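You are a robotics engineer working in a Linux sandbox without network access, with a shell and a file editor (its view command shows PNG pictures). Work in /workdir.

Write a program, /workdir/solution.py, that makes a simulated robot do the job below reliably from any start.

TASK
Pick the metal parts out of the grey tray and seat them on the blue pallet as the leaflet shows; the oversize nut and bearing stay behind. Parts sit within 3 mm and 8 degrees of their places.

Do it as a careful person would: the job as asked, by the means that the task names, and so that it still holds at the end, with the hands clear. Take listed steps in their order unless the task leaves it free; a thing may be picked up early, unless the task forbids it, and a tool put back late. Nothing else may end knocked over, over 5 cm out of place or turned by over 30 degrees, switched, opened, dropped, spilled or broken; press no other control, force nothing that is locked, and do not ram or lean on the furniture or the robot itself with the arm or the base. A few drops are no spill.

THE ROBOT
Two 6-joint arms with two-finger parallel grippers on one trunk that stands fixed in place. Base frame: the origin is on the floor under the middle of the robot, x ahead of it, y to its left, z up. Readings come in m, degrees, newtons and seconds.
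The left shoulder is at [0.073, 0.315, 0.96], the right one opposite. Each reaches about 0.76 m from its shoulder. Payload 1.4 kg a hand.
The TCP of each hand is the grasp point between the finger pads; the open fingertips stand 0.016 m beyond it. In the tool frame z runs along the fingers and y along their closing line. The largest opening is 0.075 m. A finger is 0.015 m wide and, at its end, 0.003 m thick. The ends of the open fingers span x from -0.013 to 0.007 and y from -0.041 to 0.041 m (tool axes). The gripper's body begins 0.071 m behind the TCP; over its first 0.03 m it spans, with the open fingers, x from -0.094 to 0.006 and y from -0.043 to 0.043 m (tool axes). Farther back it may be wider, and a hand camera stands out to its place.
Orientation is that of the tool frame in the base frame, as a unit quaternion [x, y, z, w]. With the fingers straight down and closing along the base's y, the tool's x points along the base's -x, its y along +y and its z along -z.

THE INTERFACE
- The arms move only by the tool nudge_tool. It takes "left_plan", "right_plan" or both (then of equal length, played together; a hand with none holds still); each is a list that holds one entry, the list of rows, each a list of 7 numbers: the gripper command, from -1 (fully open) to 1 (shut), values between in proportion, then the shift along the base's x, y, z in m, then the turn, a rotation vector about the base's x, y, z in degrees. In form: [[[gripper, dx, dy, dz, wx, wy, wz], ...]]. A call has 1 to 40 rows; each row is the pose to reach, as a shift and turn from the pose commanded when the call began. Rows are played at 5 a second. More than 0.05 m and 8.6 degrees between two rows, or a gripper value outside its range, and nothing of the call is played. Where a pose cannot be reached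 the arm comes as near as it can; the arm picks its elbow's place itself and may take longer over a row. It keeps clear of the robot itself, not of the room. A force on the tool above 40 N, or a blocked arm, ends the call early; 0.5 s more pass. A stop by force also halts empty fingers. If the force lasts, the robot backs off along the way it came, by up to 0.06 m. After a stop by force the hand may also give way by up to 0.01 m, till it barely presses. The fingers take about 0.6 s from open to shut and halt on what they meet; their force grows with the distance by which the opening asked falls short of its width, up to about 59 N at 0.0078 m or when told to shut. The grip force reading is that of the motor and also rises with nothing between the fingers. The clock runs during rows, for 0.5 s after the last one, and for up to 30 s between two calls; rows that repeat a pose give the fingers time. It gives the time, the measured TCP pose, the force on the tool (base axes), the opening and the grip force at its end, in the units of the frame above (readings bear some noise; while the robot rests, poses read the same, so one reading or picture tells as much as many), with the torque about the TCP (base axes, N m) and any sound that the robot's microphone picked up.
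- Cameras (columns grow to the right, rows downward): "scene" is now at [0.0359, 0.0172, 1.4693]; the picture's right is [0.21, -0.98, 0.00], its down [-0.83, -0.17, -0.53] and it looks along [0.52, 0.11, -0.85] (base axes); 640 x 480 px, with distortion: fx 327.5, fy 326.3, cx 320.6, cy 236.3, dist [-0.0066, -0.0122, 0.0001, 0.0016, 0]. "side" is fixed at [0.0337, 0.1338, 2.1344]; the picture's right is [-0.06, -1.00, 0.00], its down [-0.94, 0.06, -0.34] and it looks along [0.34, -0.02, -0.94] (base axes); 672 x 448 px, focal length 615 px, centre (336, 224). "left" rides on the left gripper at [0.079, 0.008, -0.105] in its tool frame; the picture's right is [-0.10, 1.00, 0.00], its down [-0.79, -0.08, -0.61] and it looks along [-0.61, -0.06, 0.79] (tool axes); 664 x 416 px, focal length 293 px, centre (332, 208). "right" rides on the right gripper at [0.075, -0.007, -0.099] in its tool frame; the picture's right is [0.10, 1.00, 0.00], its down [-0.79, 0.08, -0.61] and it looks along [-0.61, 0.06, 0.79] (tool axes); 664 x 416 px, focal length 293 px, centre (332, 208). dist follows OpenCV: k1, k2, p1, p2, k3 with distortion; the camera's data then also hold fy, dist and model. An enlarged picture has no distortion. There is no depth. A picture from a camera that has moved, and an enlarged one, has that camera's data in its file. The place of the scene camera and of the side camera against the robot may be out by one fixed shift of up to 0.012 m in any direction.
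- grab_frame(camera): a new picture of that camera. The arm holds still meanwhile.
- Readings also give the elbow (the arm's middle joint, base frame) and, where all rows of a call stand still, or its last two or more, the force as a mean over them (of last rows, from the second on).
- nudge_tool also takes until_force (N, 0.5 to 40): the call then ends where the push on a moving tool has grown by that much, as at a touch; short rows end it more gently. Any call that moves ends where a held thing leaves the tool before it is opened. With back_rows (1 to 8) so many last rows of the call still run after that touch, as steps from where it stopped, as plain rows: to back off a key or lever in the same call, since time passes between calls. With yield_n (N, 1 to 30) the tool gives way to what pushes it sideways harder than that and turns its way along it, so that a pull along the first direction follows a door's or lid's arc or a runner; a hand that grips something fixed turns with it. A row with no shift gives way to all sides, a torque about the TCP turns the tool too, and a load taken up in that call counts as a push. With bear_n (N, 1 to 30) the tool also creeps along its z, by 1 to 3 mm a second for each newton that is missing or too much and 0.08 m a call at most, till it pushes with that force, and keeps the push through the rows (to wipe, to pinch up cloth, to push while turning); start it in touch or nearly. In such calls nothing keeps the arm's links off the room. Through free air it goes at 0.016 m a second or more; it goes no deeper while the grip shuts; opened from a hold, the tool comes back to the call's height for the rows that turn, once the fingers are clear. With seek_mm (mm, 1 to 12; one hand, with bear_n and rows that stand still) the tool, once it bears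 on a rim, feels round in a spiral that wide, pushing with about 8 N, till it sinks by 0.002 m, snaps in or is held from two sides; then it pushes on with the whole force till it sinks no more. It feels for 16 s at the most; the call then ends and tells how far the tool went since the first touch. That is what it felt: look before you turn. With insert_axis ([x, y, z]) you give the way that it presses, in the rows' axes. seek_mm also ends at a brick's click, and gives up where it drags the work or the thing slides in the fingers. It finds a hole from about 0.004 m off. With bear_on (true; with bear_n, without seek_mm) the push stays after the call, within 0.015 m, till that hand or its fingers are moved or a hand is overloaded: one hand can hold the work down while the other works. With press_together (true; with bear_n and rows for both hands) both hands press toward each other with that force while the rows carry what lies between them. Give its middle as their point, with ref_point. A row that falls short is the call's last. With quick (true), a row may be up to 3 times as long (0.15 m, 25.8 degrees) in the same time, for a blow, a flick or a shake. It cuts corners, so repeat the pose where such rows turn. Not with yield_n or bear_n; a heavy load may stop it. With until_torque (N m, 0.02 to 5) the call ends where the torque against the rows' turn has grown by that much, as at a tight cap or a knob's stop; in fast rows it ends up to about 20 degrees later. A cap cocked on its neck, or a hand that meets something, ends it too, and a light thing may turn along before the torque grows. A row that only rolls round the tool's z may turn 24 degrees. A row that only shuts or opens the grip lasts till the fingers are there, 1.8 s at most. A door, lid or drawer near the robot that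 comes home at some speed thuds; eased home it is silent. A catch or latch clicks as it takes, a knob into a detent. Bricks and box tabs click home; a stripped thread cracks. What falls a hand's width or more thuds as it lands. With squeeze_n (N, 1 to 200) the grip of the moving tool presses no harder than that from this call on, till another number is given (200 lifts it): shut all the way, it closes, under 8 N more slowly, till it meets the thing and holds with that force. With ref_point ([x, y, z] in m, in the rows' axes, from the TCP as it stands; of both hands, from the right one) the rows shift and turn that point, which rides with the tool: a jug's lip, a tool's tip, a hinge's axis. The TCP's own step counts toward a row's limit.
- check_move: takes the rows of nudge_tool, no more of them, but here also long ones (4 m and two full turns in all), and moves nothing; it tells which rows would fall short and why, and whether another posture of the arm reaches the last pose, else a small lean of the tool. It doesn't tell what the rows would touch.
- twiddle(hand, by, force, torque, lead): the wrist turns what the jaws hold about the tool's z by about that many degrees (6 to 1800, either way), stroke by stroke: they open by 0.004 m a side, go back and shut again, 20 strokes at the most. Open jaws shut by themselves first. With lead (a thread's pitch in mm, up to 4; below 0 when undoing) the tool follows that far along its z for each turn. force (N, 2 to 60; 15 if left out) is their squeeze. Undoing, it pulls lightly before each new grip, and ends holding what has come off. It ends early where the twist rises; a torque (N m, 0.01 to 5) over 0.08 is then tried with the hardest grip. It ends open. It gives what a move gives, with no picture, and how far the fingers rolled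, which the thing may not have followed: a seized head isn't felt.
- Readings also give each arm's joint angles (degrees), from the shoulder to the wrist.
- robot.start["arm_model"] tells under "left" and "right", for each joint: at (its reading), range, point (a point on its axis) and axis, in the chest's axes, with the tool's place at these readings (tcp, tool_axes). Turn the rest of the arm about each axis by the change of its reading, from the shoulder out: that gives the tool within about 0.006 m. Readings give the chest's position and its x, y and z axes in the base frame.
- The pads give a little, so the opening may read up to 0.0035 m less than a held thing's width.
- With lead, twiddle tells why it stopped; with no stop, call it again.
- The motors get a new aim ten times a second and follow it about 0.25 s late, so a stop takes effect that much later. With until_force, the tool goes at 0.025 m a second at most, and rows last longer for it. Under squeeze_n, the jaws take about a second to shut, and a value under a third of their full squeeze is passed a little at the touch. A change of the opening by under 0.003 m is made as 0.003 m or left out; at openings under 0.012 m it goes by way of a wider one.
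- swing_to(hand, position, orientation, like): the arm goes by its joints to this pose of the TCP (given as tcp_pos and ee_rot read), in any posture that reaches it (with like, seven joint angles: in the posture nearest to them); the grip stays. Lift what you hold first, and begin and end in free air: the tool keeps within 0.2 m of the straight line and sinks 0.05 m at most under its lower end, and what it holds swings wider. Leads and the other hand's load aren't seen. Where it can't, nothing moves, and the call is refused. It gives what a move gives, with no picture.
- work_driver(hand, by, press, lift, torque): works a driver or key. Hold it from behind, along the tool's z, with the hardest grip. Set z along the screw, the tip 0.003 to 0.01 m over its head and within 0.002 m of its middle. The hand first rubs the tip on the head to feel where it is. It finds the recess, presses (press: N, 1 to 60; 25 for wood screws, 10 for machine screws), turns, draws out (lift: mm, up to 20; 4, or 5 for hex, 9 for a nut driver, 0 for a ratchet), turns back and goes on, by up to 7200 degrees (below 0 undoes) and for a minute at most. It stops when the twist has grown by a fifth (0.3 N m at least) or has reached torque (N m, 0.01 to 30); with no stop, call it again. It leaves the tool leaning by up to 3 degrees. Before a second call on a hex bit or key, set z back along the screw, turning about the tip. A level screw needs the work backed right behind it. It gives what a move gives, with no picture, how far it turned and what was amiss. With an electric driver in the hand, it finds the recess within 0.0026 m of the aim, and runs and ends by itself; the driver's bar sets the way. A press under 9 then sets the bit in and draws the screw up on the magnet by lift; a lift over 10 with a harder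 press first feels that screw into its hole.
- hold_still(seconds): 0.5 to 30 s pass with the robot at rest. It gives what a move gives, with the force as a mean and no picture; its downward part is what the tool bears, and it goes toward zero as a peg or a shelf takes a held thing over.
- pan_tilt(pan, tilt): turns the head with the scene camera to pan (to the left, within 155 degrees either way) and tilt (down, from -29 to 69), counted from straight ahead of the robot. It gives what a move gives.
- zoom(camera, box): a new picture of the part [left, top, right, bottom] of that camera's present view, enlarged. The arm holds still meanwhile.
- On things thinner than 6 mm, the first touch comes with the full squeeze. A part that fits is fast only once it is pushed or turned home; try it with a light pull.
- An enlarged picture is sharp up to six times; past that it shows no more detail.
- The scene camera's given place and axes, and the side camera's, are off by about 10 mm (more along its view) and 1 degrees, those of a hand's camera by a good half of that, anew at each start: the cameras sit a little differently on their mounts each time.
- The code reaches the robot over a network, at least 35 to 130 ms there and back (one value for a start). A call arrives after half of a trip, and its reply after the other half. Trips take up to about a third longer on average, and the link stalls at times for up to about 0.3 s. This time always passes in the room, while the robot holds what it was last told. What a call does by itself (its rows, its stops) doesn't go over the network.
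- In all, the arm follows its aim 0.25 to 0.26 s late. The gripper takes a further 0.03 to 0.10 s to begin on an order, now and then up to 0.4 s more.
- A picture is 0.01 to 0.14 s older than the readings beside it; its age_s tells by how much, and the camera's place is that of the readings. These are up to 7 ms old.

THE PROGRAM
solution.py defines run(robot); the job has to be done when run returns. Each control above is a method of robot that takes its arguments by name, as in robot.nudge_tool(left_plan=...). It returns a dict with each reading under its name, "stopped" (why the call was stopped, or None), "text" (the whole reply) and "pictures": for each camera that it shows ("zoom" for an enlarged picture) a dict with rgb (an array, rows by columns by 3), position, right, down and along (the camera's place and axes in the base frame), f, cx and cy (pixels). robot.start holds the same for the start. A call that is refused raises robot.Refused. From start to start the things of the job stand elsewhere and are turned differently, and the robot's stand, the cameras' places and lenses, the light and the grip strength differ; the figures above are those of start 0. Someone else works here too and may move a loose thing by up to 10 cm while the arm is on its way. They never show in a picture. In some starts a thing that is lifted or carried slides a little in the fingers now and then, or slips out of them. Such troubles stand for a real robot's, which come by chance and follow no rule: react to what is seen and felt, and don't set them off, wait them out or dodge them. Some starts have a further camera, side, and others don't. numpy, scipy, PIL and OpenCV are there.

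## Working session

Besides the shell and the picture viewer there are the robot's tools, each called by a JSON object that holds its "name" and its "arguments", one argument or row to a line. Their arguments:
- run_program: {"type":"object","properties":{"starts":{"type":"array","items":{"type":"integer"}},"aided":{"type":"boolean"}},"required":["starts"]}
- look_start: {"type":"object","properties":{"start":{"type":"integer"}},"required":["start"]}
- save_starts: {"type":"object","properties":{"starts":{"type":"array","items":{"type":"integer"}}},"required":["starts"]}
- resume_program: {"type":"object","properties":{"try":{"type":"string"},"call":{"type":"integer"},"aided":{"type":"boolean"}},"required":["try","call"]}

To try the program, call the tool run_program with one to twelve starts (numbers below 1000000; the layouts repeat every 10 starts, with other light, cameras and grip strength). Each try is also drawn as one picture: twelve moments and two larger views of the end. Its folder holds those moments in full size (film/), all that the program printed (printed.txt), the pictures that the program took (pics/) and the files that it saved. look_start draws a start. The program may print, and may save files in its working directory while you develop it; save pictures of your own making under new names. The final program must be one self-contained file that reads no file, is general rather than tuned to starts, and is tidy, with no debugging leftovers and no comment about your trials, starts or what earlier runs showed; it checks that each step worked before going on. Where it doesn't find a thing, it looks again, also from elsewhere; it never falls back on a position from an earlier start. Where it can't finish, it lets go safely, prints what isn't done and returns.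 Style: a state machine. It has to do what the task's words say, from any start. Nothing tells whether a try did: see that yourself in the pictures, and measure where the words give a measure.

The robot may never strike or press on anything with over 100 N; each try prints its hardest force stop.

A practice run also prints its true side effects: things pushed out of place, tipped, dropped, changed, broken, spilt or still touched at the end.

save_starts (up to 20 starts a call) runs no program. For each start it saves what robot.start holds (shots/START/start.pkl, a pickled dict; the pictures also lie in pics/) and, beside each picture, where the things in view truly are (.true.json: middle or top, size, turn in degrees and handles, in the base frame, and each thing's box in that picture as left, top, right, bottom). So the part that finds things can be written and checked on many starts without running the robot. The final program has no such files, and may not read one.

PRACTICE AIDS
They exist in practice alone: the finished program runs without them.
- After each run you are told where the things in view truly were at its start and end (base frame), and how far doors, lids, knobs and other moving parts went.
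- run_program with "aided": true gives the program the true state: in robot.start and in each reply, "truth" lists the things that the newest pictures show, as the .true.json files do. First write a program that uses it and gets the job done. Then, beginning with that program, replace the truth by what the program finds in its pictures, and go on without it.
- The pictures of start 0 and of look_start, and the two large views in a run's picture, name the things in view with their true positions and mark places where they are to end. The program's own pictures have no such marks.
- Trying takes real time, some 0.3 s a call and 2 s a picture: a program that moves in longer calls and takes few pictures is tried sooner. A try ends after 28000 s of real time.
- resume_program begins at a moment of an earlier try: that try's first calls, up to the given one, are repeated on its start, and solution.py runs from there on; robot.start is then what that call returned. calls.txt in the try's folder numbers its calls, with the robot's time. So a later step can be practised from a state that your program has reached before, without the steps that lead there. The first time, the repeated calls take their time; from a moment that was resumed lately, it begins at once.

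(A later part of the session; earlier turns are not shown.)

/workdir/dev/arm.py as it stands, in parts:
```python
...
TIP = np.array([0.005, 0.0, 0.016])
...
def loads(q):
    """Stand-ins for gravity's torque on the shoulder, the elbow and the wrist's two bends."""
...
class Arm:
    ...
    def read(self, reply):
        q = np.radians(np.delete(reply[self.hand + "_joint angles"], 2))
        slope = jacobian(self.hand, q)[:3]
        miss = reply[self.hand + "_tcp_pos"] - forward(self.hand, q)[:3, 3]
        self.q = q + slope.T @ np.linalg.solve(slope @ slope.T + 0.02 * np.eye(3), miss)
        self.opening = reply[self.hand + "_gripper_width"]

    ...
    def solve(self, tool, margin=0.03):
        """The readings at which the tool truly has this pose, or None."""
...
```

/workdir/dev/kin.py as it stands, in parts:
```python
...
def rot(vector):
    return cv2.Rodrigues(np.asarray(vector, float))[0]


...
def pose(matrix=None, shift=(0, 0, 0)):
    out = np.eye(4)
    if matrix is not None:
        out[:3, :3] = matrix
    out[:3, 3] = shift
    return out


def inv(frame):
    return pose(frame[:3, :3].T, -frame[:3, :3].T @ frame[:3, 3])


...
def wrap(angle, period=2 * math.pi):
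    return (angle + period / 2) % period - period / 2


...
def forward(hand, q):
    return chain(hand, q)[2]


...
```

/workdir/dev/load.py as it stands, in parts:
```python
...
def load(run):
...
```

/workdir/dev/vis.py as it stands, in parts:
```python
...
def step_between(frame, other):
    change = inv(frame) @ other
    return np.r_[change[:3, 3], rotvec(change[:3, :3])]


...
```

```bash
cd /workdir/dev; cat exp3.py rec.py kincal.py mont.py; cat partcal.py | head -120; ls ../runs ../runs/007_start0 ../runs/007_start0/pics
```

```text
KINDS={}
def run(robot):
    link=Link(robot); pallet=Pallet(); rng=np.random.default_rng(0)
    park=np.radians([-52,2,92,80,90,0])
    for arm in link.arms.values():
        arm.swing(np.radians([-25,-5,88,55,90,0]))
        pts=lambda: apply(arm.tool(),TIP+corners([.012,.05,.012]))
        a=arm.look(pts()); arm.set_opening(0.01); b=arm.look(pts()); arm.set_opening(1)
        t=fingertips(a,b); m=mount_from_tips(arm,a,t); print(arm.hand,t.ravel(),arm.mount[:3,3]*1000,None if m is None else m[:3,3]*1000)
        if m is not None: arm.mount=m
        arm.swing(park)
    link.call('pan_tilt',pan=0,tilt=55)
    full=link.picture('scene',None); g=pallet_guess(full,full.frame)
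    v=link.picture('scene',full,apply(inv(full.frame)@g,corners([.16,.12,.01])))
    f=fit_pallet(pallet,[v],[inv(v.frame)@g@pose(rot(k*math.pi*Z)) for k in(0,1)]); W=v.frame@f.frame
    print('scene',f.share,W[:3,3]*1000,np.degrees(rotvec(W[:3,:3])))
    REC.notes.append(('scene',v.frame,f.frame))
    tray=[t for t in robot.start['truth'] if t['name']=='toothed pulley']
    c=np.array(tray[0]['centre']) if tray else W[:3,3]+[0,.45,.05]
    for dy,h in((-.036,(.17,.22,.04)),(.06,(.12,.1,.01)),(-.13,(.12,.1,.01))): link.picture('scene',full,apply(inv(full.frame),c+[0,dy,0]+corners(h)))
    pallet.frame=pose(rot(math.atan2(W[1,0],W[0,0])*Z),W[:3,3])
    for arm in link.arms.values():
        n=0
        for i in range(4000):
            R=tool_turn(rng.uniform(-2.2,2.2),rng.uniform(-.3,.6)); dist=rng.uniform(.2,.36 if arm.hand=='right' else .6)
            C=R@arm.mount[:3,:3]; T=pose(C,W[:3,3]-dist*C@unit([rng.uniform(-.3,.3),-.35,1]))@inv(arm.mount)
            q=arm.solve(T,.08)
            if q is None or T[2,3]<(.95 if T[1,3]>W[1,3]+.03 else .9) or T[2,3]>1.1 or T[0,3]>W[0,3]+.03 or abs(q[4]-math.pi/2)>.6 or q[0]<-.7: continue
            arm.swing((arm.q+q)/2-[0,.15,0,0,0,0],q); e=np.degrees(arm.q-q)
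            v=arm.look(apply(pallet.frame,corners([.17,.13,.01]))); F=inv(arm.camera())@pallet.frame
            s=np.radians(np.arange(-9,9.1,.9)); turns=grid(s,s,np.radians([-4,0,4])); fr=poses(turns,0*turns)@F
            f=fit_pallet(pallet,[v],distinct(fr,rank(pallet,v,F,fr,.003,arm.hides),3,.012,.1),arm.hides)
            st=step_between(arm.camera(),pallet.frame@inv(f.frame))
            print(arm.hand,'e',e,'share %.2f %d'%(f.share,f.count),st[:3]*1000,np.degrees(st[3:]))
            REC.notes.append(('cal',arm.hand,arm.q,arm.mount,f.frame,f.covariance,f.share,arm.command))
            n+=1
            if n>=9: break
        arm.swing((arm.q+park)/2-[0,.2,0,0,0,0],park)

import pickle as _pk, time as _time, traceback as _tb
np.set_printoptions(precision=2,suppress=True,linewidth=170)
class Rec:
    def __init__(s,r):
        s.r=r; s.start=r.start; s.Refused=r.Refused; s.log=[]; s.t0=_time.time(); s.notes=[]
    def __getattr__(s,name):
        def f(**k):
            a=getattr(s.r,name)(**k)
            b=dict(a); b['pictures']={c:{x:y for x,y in p.items() if x!='rgb'} for c,p in a.get('pictures',{}).items()}
            s.log.append((name,k,b))
            if a.get('stopped'): print('   [stopped]',len(s.log),a['stopped'])
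            return a
        return f
    def save(s): _pk.dump(dict(start=s.start,log=s.log,notes=s.notes),open('rec.pkl','wb'))
_run=run
def run(robot):
    global REC
    REC=Rec(robot)
    try: _run(REC)
    finally:
        REC.save(); print('real',round(_time.time()-REC.t0),'cpu',round(_time.process_time()))
exec(open('kin.py').read()); exec(open('vis.py').read())
import pickle
from scipy.optimize import least_squares
np.set_printoptions(precision=2,suppress=True,linewidth=170)
G,S=pickle.load(open('palcal.pkl','rb'))
S=[s for i,s in enumerate(S) if i!=1]
h='right'; D=[]
for e,F,C in S:
    q=np.radians(np.delete(e['last'][h+'_joint angles'],2)); D.append((q,F,C))
M=inv(forward(h,D[0][0]))@D[0][2]
def grav(q):
    ax,pt,T=chain(h,q)
    masses=[(1.47,(pt[1]+pt[2])/2,1),(0.98,(pt[2]+pt[3])/2,2),(.47,(pt[3]+pt[4])/2,3),(.4,apply(T,[-.044,0,-.15]),4),(.7,apply(T,[-.04,0,-.09]),5)]
    return np.array([sum(np.cross(c-pt[j],[0,0,-9.81*m])@ax[j] for m,c,l in masses if l>=j) for j in range(6)])
for mode in range(3):
    def res(x,show=False):
        out=[x[:6]/.05*.3,x[6:9]/.006*.3,x[9:12]/.01*.3,x[15:]/.03*.3]
        W=pose(rot((np.radians(-18)+x[14])*Z),[0.451+x[12],-0.28+x[13],0.765]); out.append(x[12:15]/[.0005,.0005,.008]*.3)
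        for q,F,C in D:
            g=grav(q); dq=x[:6].copy()
            if mode>=1: dq+=x[15:21]*g
            if mode>=2: dq+=x[21:27]*np.tanh(g/.05)
            st=step_between(W@inv(F),moved(forward(h,q+dq)@M,x[6:12]))
            out.append(np.r_[st[:3]*1000,np.degrees(st[3:])*3])
            if show: print(np.degrees(q),g,'|',st[:3]*1000,np.degrees(st[3:]))
        return np.concatenate(out)
    r=least_squares(res,np.zeros(27),x_scale=.01); x=r.x
    print('mode',mode,'rms',np.sqrt(np.mean(r.fun**2)),'off',np.degrees(x[:6]),'mount',x[6:9]*1000,np.degrees(x[9:12]),'comp',np.degrees(x[15:21]),'lash',np.degrees(x[21:27]))
    if mode==2: res(x,True)
import sys,cv2,numpy as np
def mont(files,out,cols=3,scale=1.0,label=True):
    I=[]
    for f in files:
        im=cv2.imread(f) if isinstance(f,str) else f
        im=cv2.resize(im,None,fx=scale,fy=scale,interpolation=cv2.INTER_AREA)
        if label and isinstance(f,str): cv2.putText(im,f.split('/')[-1][:-4],(3,14),0,0.5,(0,0,255),1)
        I.append(im)
    h=max(i.shape[0] for i in I);w=max(i.shape[1] for i in I)
    I=[cv2.copyMakeBorder(i,0,h-i.shape[0],0,w-i.shape[1],0) for i in I]
    while len(I)%cols: I.append(np.zeros_like(I[0]))
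    cv2.imwrite(out,np.vstack([np.hstack(I[i:i+cols]) for i in range(0,len(I),cols)]))
if __name__=='__main__':
    mont(sys.argv[4:],sys.argv[1],int(sys.argv[2]),float(sys.argv[3]))
exec(open('kin.py').read()); exec(open('vis.py').read()); exec(open('shapes.py').read())
from load import *
from mont import mont
from scipy.optimize import least_squares
np.set_printoptions(precision=2,suppress=True,linewidth=170)
def ring(ri,ro,h,ci,co): return [(ri+ci,0),(ro-co,0),(ro,co),(ro,h-co),(ro-co,h),(ri+ci,h),(ri,h-ci),(ri,ci)]
M={
'bronze bush':(dict(ro=11,fl=3,c=.3,ci=.3,cf=.4),lambda g:Turned([(8+g['ci'],0),(15-g['cf'],0),(15,g['cf']),(15,g['fl']-g['cf']),(15-g['cf'],g['fl']),(g['ro'],g['fl']),(g['ro'],25-g['c']),(g['ro']-g['c'],25),(8+g['ci'],25),(8,25-g['ci']),(8,g['ci'])])),
'shaft collar':(dict(ci=.8,co=.8),lambda g:Turned(ring(10,16,14,g['ci'],g['co']))),
'toothed pulley':(dict(f=1,z1=14,z2=15,rh=11,c=.5,ci=.5),lambda g:Turned([(5,0),(19,0),(19,g['f']),(17,g['f']),(17,g['z1']),(19,g['z1']),(19,g['z2']),(g['rh'],g['z2']),(g['rh'],26-g['c']),(g['rh']-g['c'],26),(5+g['ci'],26),(5,26-g['ci'])],plain=(3,4))),
'ball bearing':(dict(ci=1,co=1,r1=13.6,r2=19.8,z=14),lambda g:Turned(ring(10,23.5,14,g['ci'],g['co']),marks=[(g['r1'],g['z'],BLUE_IN),(g['r2'],g['z'],BLUE_OUT)])),
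'oversize bearing':(dict(ci=1,co=1,r1=18.3,r2=24,z=13),lambda g:Turned(ring(15,27.5,13,g['ci'],g['co']),marks=[(g['r1'],g['z'],BRIGHT_IN),(g['r2'],g['z'],DARK_IN)])),
'steel nut':(dict(face=11.4,slope=.577,mouth=8.2),lambda g:Nut(24,13,g['face'],g['slope'],g['mouth'],7)),
'oversize nut':(dict(face=15.2,slope=.577,mouth=11.2),lambda g:Nut(32,18,g['face'],g['slope'],g['mouth'],9.6)),
'parallel key':(dict(c=.7,w=20),lambda g:Key(56,g['w'],12,g['c'])),
}
def draw(view,frame,model,hidden=None,scale=1,crop=None):
    im=cv2.resize((view.rgb[:,:,::-1]*255).astype('u1'),None,fx=scale,fy=scale,interpolation=cv2.INTER_CUBIC); E=model.edges(inv(frame)[:3,3]); P=apply(frame,E.points); ok=E.seen&(P[:,2]>0.03)
    if hidden is not None: ok=ok&~hidden(P)
    U=(view.project(P[ok])+.5)*scale-.5
    for u in U:
        if abs(u).max()<5000: cv2.circle(im,tuple(int(x) for x in u*8),6,(0,0,255),-1,cv2.LINE_AA,3)
    if crop: im=cv2.getRectSubPix(im,(crop,crop),tuple(map(float,(U.max(0)+U.min(0))/2)))
    return im
if __name__=='__main__':
  L,P=load('006'); import pickle
  truth={}
  for t in pickle.load(open('../shots/1/start.pkl','rb')).get('truth',[]) or json.load(open('../shots/1/pics/000_scene.true.json'))['things']: truth.setdefault(t['name'],t)
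  ims=[]
  for name,(G,mk) in M.items():
    t=truth[name]; W=pose(rot(np.radians(t['yaw'])*Z),[*t['centre'][:2],.804]); sets=[]; m=mk(G)
    for e in P:
        if e['tag']!=name or e['pic']['f']<1000: continue
        v=View(pic(e)); F0=inv(v.frame)@W; best=None
        for dx in(-.005,0,.005):
          for dy in(-.008,-.003,.002,.007):
           for k in(1,1.05):
            F=F0.copy(); F[:3,3]=F[:3,3]*k+[dx,dy,0]
            f=fit_edges(m,[v],F,[.01]*3+[.05]*3,[.004,.003,.002,.001,.0005])
            if best is None or f.count>best.count: best=f
        st=step_between(W,v.frame@best.frame); print(name,round(best.share,2),int(best.count),st[:3]*1000,np.degrees(st[3:])); sets.append(dict(v=v,F=best.frame))
    keys=list(G)
    for it in range(4):
        m=mk(G); obs=[]
        for k,s in enumerate(sets):
            E=m.edges(inv(s['F'])[:3,3]); i,px,n,w=find_edges(s['v'],s['F'],E,[.001,.0007,.0005,.0004][it],True)
            obs.append((k,i,s['v'].rays(px)[:,:2],n,w*s['v'].focal[0]))
        def geo(x):
            mm=mk(dict(zip(keys,x))); return [mm.edges(inv(s['F'])[:3,3]).points for s in sets]
        x0=np.array([G[k] for k in keys],float); P0=geo(x0); dP=[]
        for j in range(len(keys)):
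            x=x0.copy(); x[j]+=1e-4; dP.append([(a-b)/1e-4 if len(a)==len(b) else 0*b for a,b in zip(geo(x),P0)])
        dP=[np.array([d[k] for d in dP]) for k in range(len(sets))]
        def res(x):
            out=[(x[:len(keys)]-x0)*.3,x[len(keys):]*.01]
            for k,i,t,n,w in obs:
                p=P0[k][i]+np.tensordot(x[:len(keys)]-x0,dP[k][:,i],1)
                p=apply(moved(sets[k]['F'],x[len(keys)+6*k:][:6]/1000),p); out.append(((p[:,:2]/p[:,2:]-t)*n).sum(1)*w)
            return np.concatenate(out)
        r=least_squares(res,np.r_[x0,np.zeros(6*len(sets))],loss='cauchy',f_scale=.6,max_nfev=30)
        G=dict(zip(keys,r.x))
        for k,s in enumerate(sets): s['F']=moved(s['F'],r.x[len(keys)+6*k:][:6]/1000)
    print('   ',{k:round(float(v),2) for k,v in G.items()},np.median(abs(r.fun[r.fun!=0])))
    ims.append(draw(sets[0]['v'],sets[0]['F'],mk(G),scale=1.5,crop=440))
  mont(ims,'/tmp/a.png',4,1)
../runs:
002_start1
003_start1
004_start1
005_start1
006_start1
007_start0
007_start3
007_start4

../runs/007_start0:
calls.txt
film
film.png
pics
printed.txt
rec.pkl
solution.py

../runs/007_start0/pics:
000_left.json
000_left.png
000_right.json
000_right.png
000_scene.json
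000_scene.png
000_side.json
000_side.png
002_zoom.json
002_zoom.png
004_zoom.json
004_zoom.png
010_zoom.json
010_zoom.png
012_zoom.json
012_zoom.png
017_scene.json
017_scene.png
018_zoom.json
018_zoom.png
019_zoom.json
019_zoom.png
020_zoom.json
020_zoom.png
021_zoom.json
021_zoom.png
024_zoom.json
024_zoom.png
026_zoom.json
026_zoom.png
029_zoom.json
029_zoom.png
031_zoom.json
031_zoom.png
034_zoom.json
034_zoom.png
036_zoom.json
036_zoom.png
038_zoom.json
038_zoom.png
041_zoom.json
041_zoom.png
043_zoom.json
043_zoom.png
047_zoom.json
047_zoom.png
050_zoom.json
050_zoom.png
052_zoom.json
052_zoom.png
054_zoom.json
054_zoom.png
057_zoom.json
057_zoom.png
059_zoom.json
059_zoom.png
062_zoom.json
062_zoom.png
065_zoom.json
065_zoom.png
067_zoom.json
067_zoom.png
```

```bash
cd /workdir/dev; cat ../runs/007_start0/printed.txt; cat ../runs/007_start3/printed.txt; python3 -c "
import json
for s in range(10):
    t=json.load(open(f'../shots/{s}/pics/000_scene.true.json'))
    if s==0: print(t.keys()); print([ (x['name'],x['centre'],x['size'],x['yaw']) for x in t['things']])
    print(s,[(x['name'],x['centre'],x['yaw']) for x in t['things'] if 'tray' in x['name'] or 'pallet' in x['name'] or 'leaf' in x['name'] or 'table' in x['name']])
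"
```

```text
left [ 98.79 238.5  574.21 201.5 ] [  78.43    7.9  -104.09] [ 76.94   7.71 -98.06]
right [103.51 202.5  503.02 234.5 ] [ 75.52  -7.77 -99.21] [  87.21   -4.02 -113.82]
scene 0.7513159228046438 [ 510.9  -114.94  786.85] [  0.7    0.08 -42.7 ]
left e [ 0.02  0.11 -0.41  0.3   0.    0.33] share 0.84 316 [ -0.39  17.22 -12.93] [ 0.7   1.72 -1.34]
left e [ 0.05 -0.25  0.13 -0.2  -0.11  0.16] share 0.84 323 [ -0.1   15.58 -11.22] [ 0.19  1.63 -0.78]
left e [ 0.08  0.38 -0.51  0.23  0.35  0.13] share 0.87 387 [ -6.57  19.12 -14.62] [ 1.07  1.15 -1.8 ]
left e [ 0.02 -0.32  0.12  0.05  0.04  0.11] share 0.94 400 [ -4.27  19.69 -15.31] [ 0.45  1.26 -1.14]
left e [ 0.11 -0.06  0.63 -0.28 -0.02  0.3 ] share 0.81 344 [ -1.49  16.93 -15.91] [ 0.36  1.75 -1.22]
left e [ 0.22 -0.09  0.55  0.13  0.06  0.34] share 0.78 305 [ -0.29  15.26 -13.25] [ 0.05  1.63 -1.  ]
left e [ 0.12 -0.43  0.9  -0.33  0.05  0.05] share 0.83 326 [  0.69  14.6  -12.43] [ 0.21  1.79 -0.99]
left e [-0.04  0.5   0.14 -0.21  0.07 -0.05] share 0.91 400 [ -4.41  18.01 -16.29] [ 0.75  1.48 -1.27]
left e [ 0.15  0.09 -0.42  0.51  0.19  0.21] share 0.84 323 [ -0.81  16.54 -14.37] [ 0.63  1.69 -1.29]
right e [-0.11  0.52 -0.07  0.63 -0.01 -0.22] share 0.82 366 [  6.17  22.02 -11.05] [ 0.6  -2.06 -1.91]
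right e [-0.04  0.02  0.24 -0.11 -0.06 -0.21] share 0.74 292 [  6.83  16.97 -14.42] [-1.06 -1.91 -1.64]
right e [0.07 0.21 0.07 0.32 0.14 0.07] share 0.77 343 [  7.75  22.12 -10.51] [ 0.27 -1.8  -2.09]
right e [ 0.02  0.31  0.07 -0.16 -0.27 -0.16] share 0.84 345 [  7.95  22.24 -12.43] [ 0.78 -2.11 -2.1 ]
right e [ 0.15 -0.56  0.72 -0.4  -0.08  0.09] share 0.76 262 [  8.26  13.94 -16.71] [-1.21 -2.06 -1.71]
right e [ 0.06  0.06 -0.22 -0.04  0.05  0.15] share 0.72 244 [  1.63  26.97 -16.59] [ 3.01 -0.95 -0.97]
right e [-0.08  0.3   0.15  0.09  0.12 -0.03] share 0.77 327 [  9.17  21.92 -14.69] [ 0.82 -1.86 -2.17]
right e [ 0.08  0.11  0.27  0.08 -0.05 -0.04] share 0.73 252 [  0.31  11.87 -14.28] [-2.87  0.46  0.96]
right e [-0.03  0.1   0.39 -0.14 -0.03 -0.15] share 0.68 245 [ -2.7    6.65 -20.11] [-2.57  1.1   0.7 ]
real 53 cpu 7
left [110.26 238.5  521.08 202.5 ] [  77.21    7.58 -102.93] [  86.18   12.22 -113.9 ]
right [120.3  188.5  581.93 218.5 ] [  79.87   -8.05 -104.95] [  77.96  -11.78 -104.06]
scene 0.8398482390331998 [ 418.19 -415.02  762.35] [ 0.02  0.83 92.7 ]
left e [ 0.07 -0.07  0.2  -0.02 -0.11 -0.23] share 0.95 382 [-13.52   4.19  20.05] [-0.16  0.01 -0.12]
left e [-0.05  0.2  -0.04  0.23  0.11 -0.11] share 0.89 392 [-22.32  -0.21  13.51] [-0.34 -0.41 -0.36]
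left e [-0.02  0.58 -0.22  0.58 -0.28  0.08] share 0.89 396 [-28.06  -3.09   2.94] [-0.41 -0.69 -0.33]
right e [ 0.01 -0.15  0.73 -0.29  0.21  0.13] share 0.81 355 [-18.72 -14.11  -9.01] [1.03 3.8  0.71]
right e [-0.15  0.06  0.05 -0.13  0.01  0.12] share 0.83 311 [-24.24   7.1    3.22] [ 3.73  2.77 -1.48]
right e [-0.18  0.21  0.23 -0.03  0.03 -0.04] share 0.79 354 [-24.3  -11.31  -5.47] [ 2.37  3.87 -0.25]
right e [-0.03  0.66  0.12 -0.19  0.07  0.05] share 0.83 329 [-28.94  11.41   9.93] [ 4.32  1.01 -2.81]
right e [-0.15  0.34  0.02  0.2  -0.39 -0.09] share 0.85 383 [-23.69   9.71  18.02] [ 3.22  0.24 -4.58]
right e [-0.    0.12  0.52 -0.15 -0.17  0.01] share 0.85 366 [-18.74  10.84  19.31] [ 2.76  0.1  -4.61]
right e [-0.02  0.27  0.14  0.26  0.15 -0.07] share 0.84 377 [-19.73 -12.52  -8.58] [1.78 4.06 0.11]
right e [-0.08  0.66 -0.36  0.19 -0.06  0.06] share 0.78 282 [-16.47  14.12  11.7 ] [ 3.86  0.41 -3.66]
right e [ 0.23  0.23 -0.1  -0.08  0.    0.1 ] share 0.83 298 [  4.42 -21.69  -6.69] [-2.42  2.63 -0.54]
real 46 cpu 6
dict_keys(['time_s', 'things'])
[('kit pallet', [0.513, -0.117, 0.761], [0.26, 0.172, 0.043], -43.0), ('cap screw', [0.521, 0.417, 0.812], [0.018, 0.018, 0.057], 16.0), ('cap screw', [0.548, 0.193, 0.812], [0.018, 0.018, 0.057], -7.0), ('bronze bush', [0.594, 0.44, 0.817], [0.03, 0.03, 0.025], -82.0), ('bronze bush', [0.543, 0.267, 0.817], [0.03, 0.03, 0.025], -82.0), ('shaft collar', [0.627, 0.182, 0.811], [0.032, 0.032, 0.014], 118.0), ('shaft collar', [0.469, 0.294, 0.811], [0.032, 0.032, 0.014], -7.0), ('toothed pulley', [0.527, 0.338, 0.817], [0.038, 0.038, 0.026], -82.0), ('ball bearing', [0.454, 0.358, 0.811], [0.047, 0.047, 0.014], -82.0), ('steel nut', [0.615, 0.312, 0.811], [0.028, 0.024, 0.013], -68.0), ('steel nut', [0.439, 0.421, 0.811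], [0.028, 0.024, 0.013], -41.0), ('parallel key', [0.597, 0.37, 0.81], [0.056, 0.02, 0.012], -20.0), ('parallel key', [0.481, 0.17, 0.81], [0.056, 0.02, 0.012], 22.0), ('oversize nut', [0.462, 0.234, 0.813], [0.037, 0.032, 0.018], -62.0), ('grey picking tray', [0.53, 0.302, 0.799], [0.298, 0.398, 0.118], 8.0)]
0 [('kit pallet', [0.513, -0.117, 0.761], -43.0), ('grey picking tray', [0.53, 0.302, 0.799], 8.0)]
1 [('kit pallet', [0.451, -0.28, 0.761], -18.0), ('leaflet', [0.743, -0.211, 0.873], -83.0)]
2 [('kit pallet', [0.468, -0.264, 0.761], 64.0), ('grey picking tray', [0.485, 0.147, 0.799], 1.0)]
3 [('kit pallet', [0.433, -0.393, 0.761], 93.0), ('grey picking tray', [0.468, 0.046, 0.799], 0.0)]
4 [('kit pallet', [0.517, -0.282, 0.761], 170.0), ('grey picking tray', [0.518, 0.168, 0.799], -4.0)]
5 [('kit pallet', [0.419, -0.241, 0.761], -160.0), ('grey picking tray', [0.369, 0.229, 0.799], 1.0)]
6 [('kit pallet', [0.506, -0.187, 0.761], -23.0), ('grey picking tray', [0.486, 0.231, 0.799], 7.0)]
7 [('kit pallet', [0.433, -0.335, 0.761], -11.0), ('grey picking tray', [0.459, 0.051, 0.799], -2.0)]
8 [('kit pallet', [0.459, -0.278, 0.761], 152.0), ('grey picking tray', [0.443, 0.195, 0.799], 1.0)]
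9 [('kit pallet', [0.432, -0.32, 0.761], 145.0), ('grey picking tray', [0.418, 0.103, 0.799], -2.0)]
```

View /workdir/runs/007_start0/film.png

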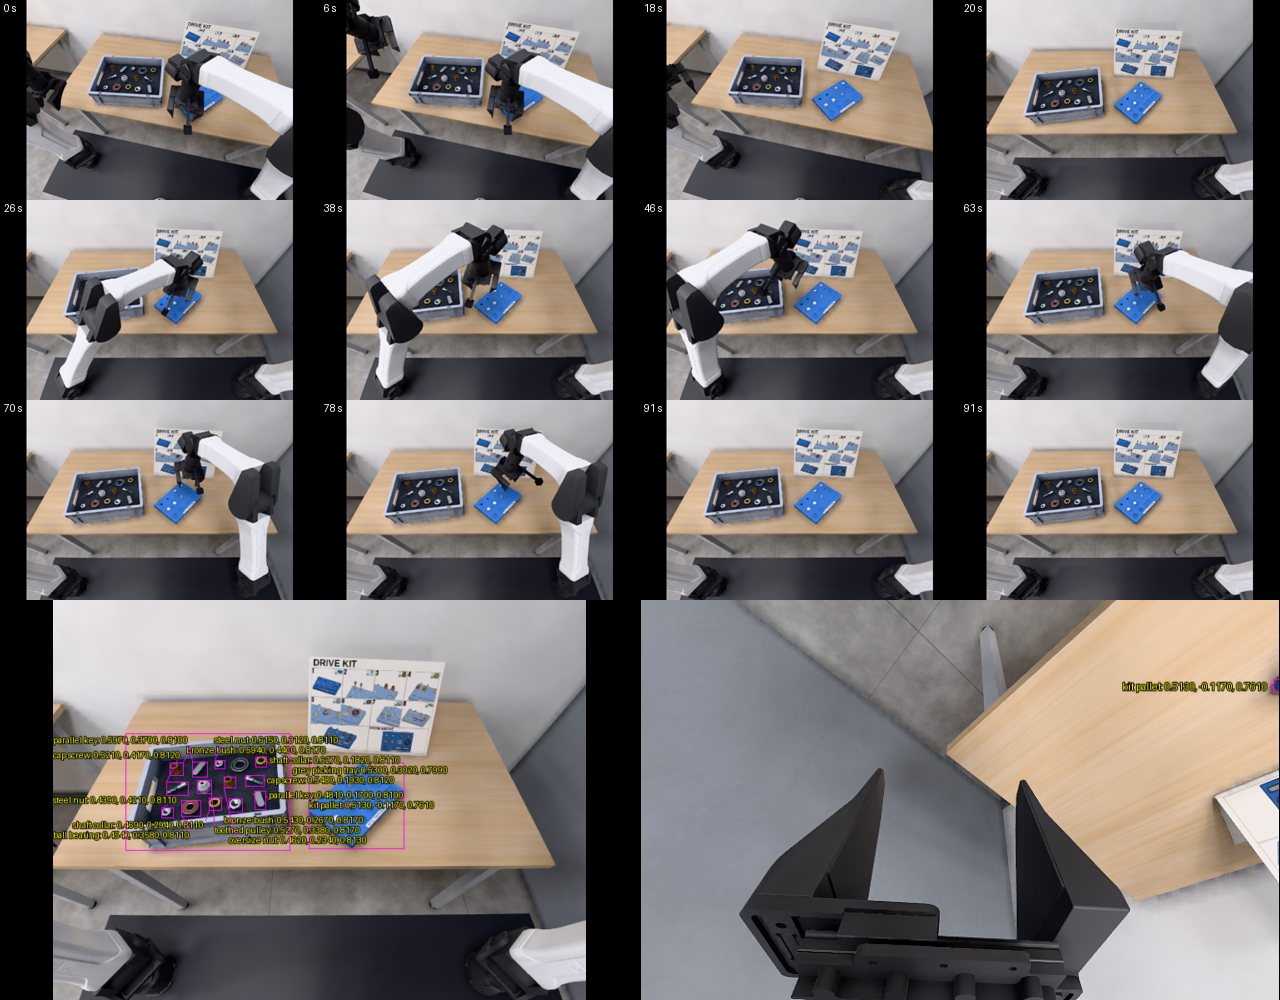

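```bash
cd /workdir/dev; python3 mont.py /tmp/a.png 2 1 ../runs/007_start0/pics/017_scene.png ../runs/007_start0/pics/019_zoom.png ../runs/007_start0/pics/020_zoom.png ../runs/007_start0/pics/021_zoom.png
```

```text
(no output)
```

View /tmp/a.png

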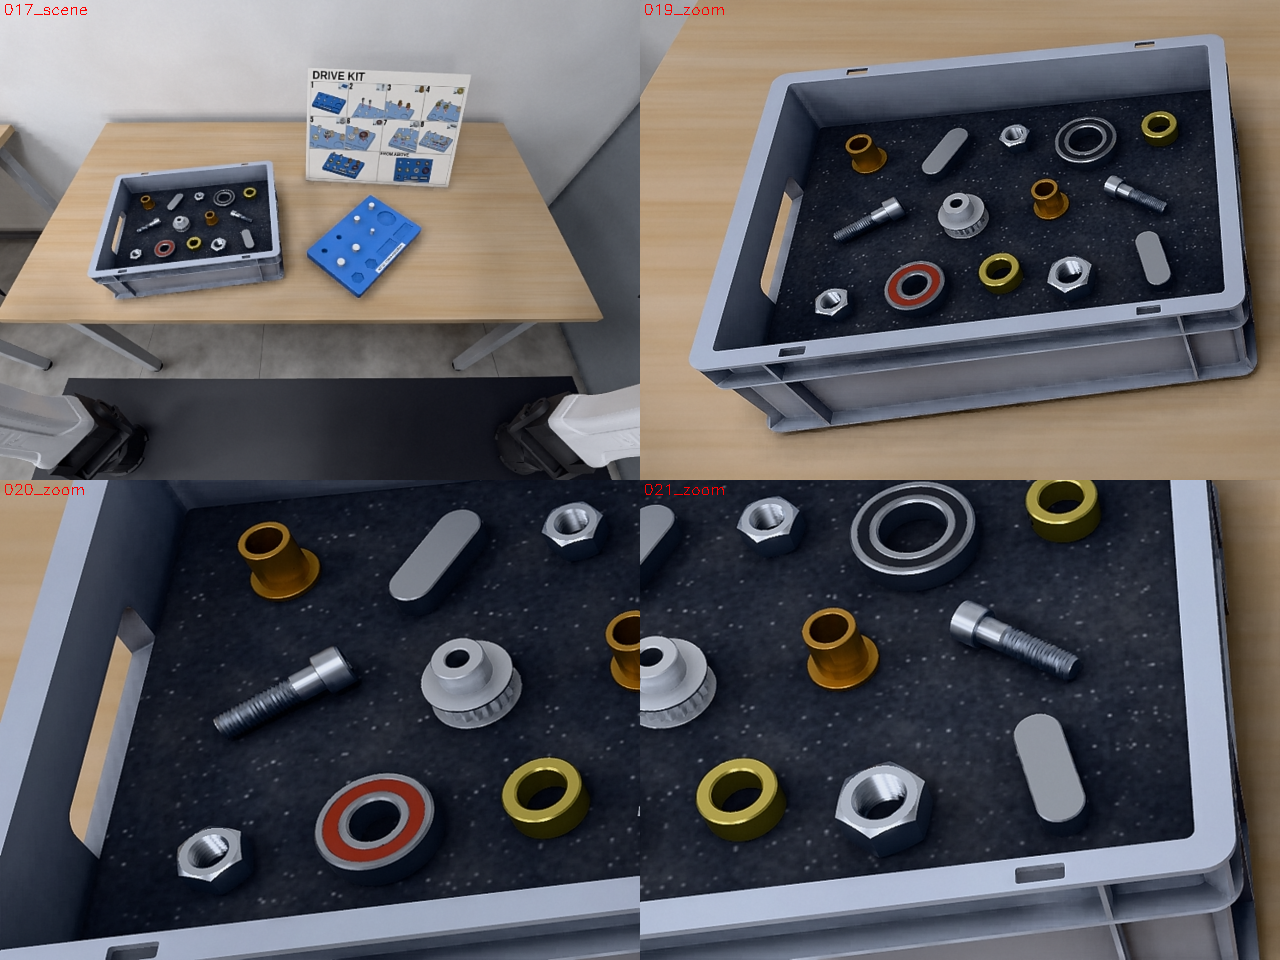

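```bash
cd /workdir/dev; export OMP_NUM_THREADS=1; cat > base.py <<'E'
for _f in ('kin','vis','shapes','pallet','arm'): exec(open(f'/workdir/dev/{_f}.py').read())
import pickle,json,glob,sys,time
from scipy.optimize import least_squares
np.set_printoptions(precision=2,suppress=True,linewidth=190)
E
cat > cal2.py <<'E'
exec(open('base.py').read())
for s,W0 in ((0,(.513,-.117,-43)),(3,(.433,-.393,93)),(4,(.517,-.282,170))):
    R=pickle.load(open(f'../runs/007_start{s}/rec.pkl','rb'))
    obs=[n[1:] for n in R['notes'] if n[0]=='cal']
    sc=[n for n in R['notes'] if n[0]=='scene'][0]; Ws=sc[1]@sc[2]
    H={'left':0,'right':1}; K=18
    for mode in (0,1):
      def res(x,show=False):
        W=pose(rot((math.atan2(Ws[1,0],Ws[0,0])+x[3])*Z),Ws[:3,3]+x[:3]); out=[x[:4]/[.03,.03,.03,.05]]
        for h,i in H.items():
            p=x[4+K*i:][:K]; out+= [p[:6]/.04,p[6:12]/(.02 if mode else 1e-5),p[12:15]/.012,p[15:18]/.001]
        for h,q,M,F,cov,share,cmd in obs:
            p=x[4+K*H[h]:][:K]
            Mm=pose(shift=TIP)@pose(rot(p[12:15]),p[15:18])@pose(shift=-TIP)@M
            C=forward(h,q+p[:6]+p[6:12]*loads(q))@Mm
            st=step_between(F,inv(C)@W)
            # arm noise: about the tool
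            T=inv(W)@C@inv(Mm); A=np.eye(6); A[:3,3:]=np.cross(np.eye(3),T[:3,3]).T*-1 if False else np.array([[0,-T[2,3],T[1,3]],[T[2,3],0,-T[0,3]],[-T[1,3],T[0,3],0]])
            S=4*cov+A@np.diag([.0007**2]*3+[.003**2]*3)@A.T
            out.append(np.linalg.solve(np.linalg.cholesky(S),st))
            if show:
                e=step_between(W@inv(F)@inv(Mm),C@inv(Mm)); print('  ',h,np.degrees(q).round(),e[:3]*1000,np.degrees(e[3:]),'sd',np.sqrt(np.diag(cov))[:3]*1000,np.degrees(np.sqrt(np.diag(cov))[3:]))
        return np.concatenate(out)
      r=least_squares(res,np.zeros(4+2*K),x_scale=.01); x=r.x; C=np.linalg.inv(r.jac.T@r.jac)
      print('start',s,'mode',mode,'rms',np.sqrt(np.mean(r.fun**2)).round(2),'pallet err',(Ws[:3,3]+x[:3]-[W0[0],W0[1],.765])*1000,np.degrees(wrap(math.atan2(Ws[1,0],Ws[0,0])+x[3]-np.radians(W0[2]))).round(2),'sd',np.sqrt(np.diag(C))[:3]*1000)
      for h,i in H.items():
        p=x[4+K*i:][:K]; print('   ',h,np.degrees(p[:6]),np.degrees(p[6:12]),np.degrees(p[12:15]),p[15:]*1000)
      if mode==1: res(x,True)
E
python3 cal2.py
```

```text
start 0 mode 0 rms 0.75 pallet err [ 2.54 -0.74 -1.89] -0.13 sd [1.05 1.77 2.04]
    left [-0.29  0.46 -0.14  0.57  0.31  1.26] [ 0.  0.  0.  0. -0.  0.] [ 0.39 -0.22 -0.17] [ 0.08  0.11 -0.06]
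    right [ 0.89 -0.3   0.54 -1.22  2.79  1.02] [ 0.  0. -0.  0. -0. -0.] [0.42 0.16 0.02] [ 1.65  0.18 -0.7 ]
start 0 mode 1 rms 0.71 pallet err [-0.85 -1.51  0.53] -0.28 sd [1.95 2.59 2.32]
    left [ 0.03 -0.01 -0.11  0.76  0.33  1.42] [ 0.    0.34  0.65  0.25 -0.    0.  ] [ 0.31 -0.14 -0.15] [ 0.08  0.05 -0.14]
    right [ 1.02 -1.1   1.1  -0.95  2.82  1.18] [-0.    0.75 -0.5   0.47  0.28  0.  ] [0.47 0.09 0.11] [ 1.58 -0.01 -0.39]
   left [ 49.  43.  57.  53. 100.  20.] [ 0.51 -0.3  -0.14] [ 0.01 -0.02  0.22] sd [0.25 0.11 0.26] [0.15 0.1  0.08]
   left [ 56.  22.  76.  57. 110.  36.] [-1.6   0.04 -1.86] [ 0.1   0.17 -0.14] sd [0.28 0.14 0.28] [0.09 0.06 0.06]
   left [ 40.  25.  69.  66.  76. -34.] [0.89 0.19 0.31] [ 0.16 -0.39 -0.15] sd [0.21 0.06 0.21] [0.1  0.06 0.04]
   left [ 39. -15.  94.  68.  97.  11.] [-0.2   2.13  1.58] [-0.1  -0.03 -0.29] sd [0.32 0.06 0.26] [0.1  0.06 0.05]
   left [ 44.  34.  50.  76. 101.  27.] [0.44 0.96 1.01] [0.1  0.11 0.09] sd [0.2  0.06 0.23] [0.12 0.07 0.05]
   left [ 53.  22.  61.  77. 107.  38.] [-0.96  0.24 -1.53] [ 0.04  0.21 -0.06] sd [0.34 0.14 0.38] [0.12 0.08 0.06]
   left [ 59.  43.  45.  69. 106.  32.] [-1.4  -1.46 -1.45] [0.13 0.27 0.06] sd [0.27 0.21 0.34] [0.1  0.08 0.07]
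   left [34. 27. 65. 62. 90.  0.] [0.82 1.99 1.2 ] [ 0.2   0.02 -0.17] sd [0.22 0.07 0.25] [0.12 0.07 0.05]
   left [50. 51. 38. 68. 99. 20.] [ 0.23 -0.01  0.28] [0.05 0.02 0.12] sd [0.22 0.1  0.27] [0.15 0.09 0.07]
   right [ 19.   9. 110.  33.  76. -23.] [-0.47  0.9   0.24] [-0.14 -0.04 -0.05] sd [0.1  0.2  0.18] [0.09 0.09 0.09]
   right [28. 19. 89. 50. 95. 12.] [-0.01  0.1  -0.2 ] [-0.03 -0.14  0.06] sd [0.17 0.2  0.32] [0.11 0.11 0.09]
   right [ 18.   8. 109.  34.  79. -18.] [ 0.36 -1.53  0.19] [-0.02 -0.01  0.3 ] sd [0.11 0.22 0.21] [0.1  0.11 0.1 ]
   right [ 19.  19.  92.  47.  79. -26.] [ 0.1  -0.17  0.25] [-0.2  -0.04  0.04] sd [0.12 0.18 0.22] [0.11 0.12 0.1 ]
   right [21. 40. 59. 69. 93. 15.] [0.1  0.83 0.04] [ 0.07  0.05 -0.11] sd [0.12 0.12 0.23] [0.13 0.13 0.09]
   right [ 24.  44.  57.  76.  82. -71.] [-0.19  1.39  0.76] [ 0.34 -0.36 -0.2 ] sd [0.15 0.11 0.26] [0.18 0.13 0.09]
   right [ 20.  38.  60.  71.  84. -26.] [ 1.3  -1.48  0.48] [0.18 0.01 0.25] sd [0.13 0.13 0.22] [0.13 0.15 0.09]
   right [ 33.  39.  66.  78. 115.  98.] [-0.63 -0.32 -1.62] [-0.24  0.32 -0.2 ] sd [0.27 0.12 0.25] [0.16 0.1  0.09]
   right [ 22.  39.  67.  77.  98. 105.] [-1.17  0.19  0.26] [ 0.13  0.11 -0.02] sd [0.16 0.11 0.23] [0.18 0.12 0.07]
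start 3 mode 0 rms 0.83 pallet err [-17.49 -10.09   3.08] -2.04 sd [1.67 3.31 2.86]
    left [ 1.45 -0.56  0.67 -0.76 -0.1  -0.17] [-0. -0. -0.  0.  0. -0.] [0.5  0.4  0.07] [ 1.71 -0.14 -0.83]
    right [-2.15 -0.21  0.55  2.86 -1.7  -3.04] [-0.  0.  0.  0. -0.  0.] [ 0.12  0.61 -0.07] [ 0.24 -0.48  0.17]
start 3 mode 1 rms 0.68 pallet err [-19.48  -7.48   5.65] -1.73 sd [2.38 3.51 3.07]
    left [ 1.67 -0.58  0.    0.54 -0.12  0.22] [ 0.   -0.42 -0.13  0.11  1.94 -0.  ] [ 0.21 -0.3   0.04] [ 0.61 -0.14 -0.4 ]
    right [-1.92 -0.66  0.73  3.25 -1.77 -3.12] [ 0.    1.06  0.06  1.14 -0.03 -0.  ] [ 0.23  0.59 -0.09] [ 0.55 -0.47  0.22]
   left [ 55.  38.  41.  74.  72. -29.] [-0.23 -1.08  1.29] [-0.13 -0.01  0.13] sd [0.44 0.13 0.35] [0.1  0.06 0.05]
   left [72. 33. 43. 72. 95.  7.] [-0.08 -0.38 -1.02] [ 0.02 -0.01  0.05] sd [0.55 0.38 0.52] [0.1  0.07 0.06]
   left [ 65.  35.  47.  68. 104.  22.] [-0.74  1.31 -0.05] [ 0.05  0.17 -0.17] sd [0.54 0.34 0.48] [0.1  0.07 0.06]
   right [-31.  16.  95.  58.  78. -49.] [-0.69  1.45  0.59] [ 0.06 -0.11 -0.25] sd [0.1  0.13 0.19] [0.1  0.09 0.07]
   right [-31.  38.  67.  81.  88.  14.] [-0.99 -1.22 -0.7 ] [0.04 0.31 0.26] sd [0.08 0.1  0.2 ] [0.14 0.09 0.06]
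   right [-16.  35.  70.  77.  91. -26.] [ 0.18 -0.26  0.39] [-0.22  0.09 -0.19] sd [0.09 0.06 0.16] [0.14 0.12 0.05]
   right [-11.  26.  75.  76.  95.  51.] [ 0.72  2.54 -0.26] [ 0.33 -0.1  -0.11] sd [0.09 0.07 0.19] [0.15 0.1  0.05]
   right [  0.  11.  99.  68. 111.  79.] [0.71 0.79 0.2 ] [-0.06 -0.03 -0.01] sd [0.17 0.08 0.23] [0.12 0.07 0.05]
   right [ -1.  10.  99.  72. 110.  90.] [-0.14 -0.22  0.71] [ 0.15 -0.04 -0.  ] sd [0.18 0.08 0.24] [0.14 0.09 0.05]
   right [-21.  14. 106.  49.  81. -36.] [ 0.97 -0.77  0.01] [ 0.05 -0.07  0.17] sd [0.09 0.13 0.17] [0.11 0.1  0.08]
   right [-23.   9. 101.  69.  94.  65.] [-0.63 -0.87 -0.16] [-0.15 -0.14  0.26] sd [0.16 0.15 0.38] [0.14 0.14 0.07]
   right [ -23.   30.   77.   77.   79. -107.] [-0.48 -0.68 -0.61] [-0.11  0.11 -0.04] sd [0.17 0.07 0.22] [0.14 0.09 0.06]
start 4 mode 0 rms 0.81 pallet err [16.72 19.28 -3.48] 2.48 sd [1.14 2.22 2.37]
    left [-2.9   1.17  0.41  1.9  -0.14 -4.92] [-0.  0.  0.  0.  0. -0.] [-0.13  0.3   0.39] [ 1.23  0.13 -1.  ]
    right [ 2.36  0.15 -0.47 -3.54  0.35  2.68] [-0.  0.  0.  0.  0.  0.] [-0.2   0.09  0.36] [ 1.18 -0.3  -0.12]
start 4 mode 1 rms 0.75 pallet err [14.6  21.27 -1.48] 2.57 sd [1.84 2.76 2.51]
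    left [-2.85  0.81  0.09  2.43 -0.08 -4.71] [0.   0.21 0.89 0.92 1.17 0.  ] [-0.19 -0.2   0.45] [ 0.45 -0.07 -0.38]
    right [ 2.61 -0.34 -0.18 -3.36  0.35  2.84] [0.   0.5  0.07 0.31 0.26 0.  ] [-0.18  0.06  0.37] [ 1.07 -0.27 -0.25]
   left [ 33.  35.  42.  83.  63. -51.] [ 0.96 -0.08  1.69] [-0.06 -0.03  0.14] sd [0.17 0.4  0.33] [0.07 0.08 0.08]
   left [ 60.  15.  68.  67. 108.  29.] [-1.53  0.71 -0.95] [0.09 0.15 0.08] sd [0.41 0.3  0.4 ] [0.1  0.09 0.08]
   left [53. 41. 38. 72. 96. 11.] [-0.48  2.63  0.19] [-0.03  0.04 -0.11] sd [0.27 0.25 0.34] [0.09 0.08 0.07]
   left [54. 27. 52. 71. 95.  9.] [-0.29  0.36  0.12] [ 0.14 -0.    0.16] sd [0.35 0.33 0.43] [0.1  0.09 0.08]
   left [60. 36. 62. 48. 91.  1.] [-0.18 -2.16 -0.88] [ 0.17 -0.09  0.06] sd [0.28 0.22 0.27] [0.08 0.07 0.07]
   left [ 58.  35.  55.  60. 105.  24.] [-0.72  2.36 -0.41] [-0.15  0.17 -0.12] sd [0.3  0.21 0.29] [0.08 0.07 0.07]
   left [ 51.  48.  39.  62.  83. -12.] [0.41 1.17 0.15] [-0.07 -0.15 -0.21] sd [0.2  0.25 0.27] [0.08 0.08 0.07]
   left [52. 42. 49. 58. 99. 15.] [ 0.87 -1.34  0.39] [-0.01  0.15  0.1 ] sd [0.24 0.25 0.28] [0.08 0.07 0.07]
   left [52. 46. 43. 58. 88. -3.] [-0.44 -1.9   0.08] [ 0.05 -0.12  0.04] sd [0.22 0.24 0.27] [0.08 0.07 0.07]
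   right [-12.  20.  85.  74.  72. -84.] [-1.07 -0.3   0.44] [-0.05  0.   -0.2 ] sd [0.1  0.2  0.24] [0.1  0.1  0.08]
   right [-2. 16. 88. 62. 93.  9.] [ 0.24 -0.51  0.75] [-0.2  -0.09  0.02] sd [0.18 0.08 0.26] [0.14 0.09 0.05]
   right [ -4.  39.  65.  71.  77. -69.] [-0.03 -0.86 -0.37] [-0.09  0.12  0.09] sd [0.09 0.14 0.19] [0.12 0.1  0.08]
   right [-11.  37.  67.  72.  79. 112.] [1.03 0.61 0.34] [ 0.16 -0.38  0.04] sd [0.12 0.08 0.17] [0.19 0.15 0.05]
   right [ 20.  22.  79.  73. 112.  72.] [ 0.05  0.03 -0.65] [-0.08  0.16 -0.21] sd [0.19 0.15 0.27] [0.1  0.08 0.06]
   right [ 11.  31.  73.  79.  96. -70.] [0.61 1.74 0.73] [ 0.35 -0.04  0.18] sd [0.1  0.08 0.2 ] [0.16 0.11 0.05]
   right [-3. 48. 51. 82. 90. 95.] [-0.07  0.83  0.06] [0.23 0.08 0.23] sd [0.13 0.14 0.2 ] [0.19 0.15 0.09]
   right [ 1. 27. 76. 68. 95. 29.] [ 0.8   0.67 -0.53] [ 0.08 -0.02 -0.13] sd [0.15 0.08 0.22] [0.15 0.1  0.06]
   right [-4. 28. 87. 62. 96. 62.] [-1.6  -0.7   0.39] [-0.02 -0.01  0.11] sd [0.1  0.09 0.18] [0.13 0.1  0.06]
```

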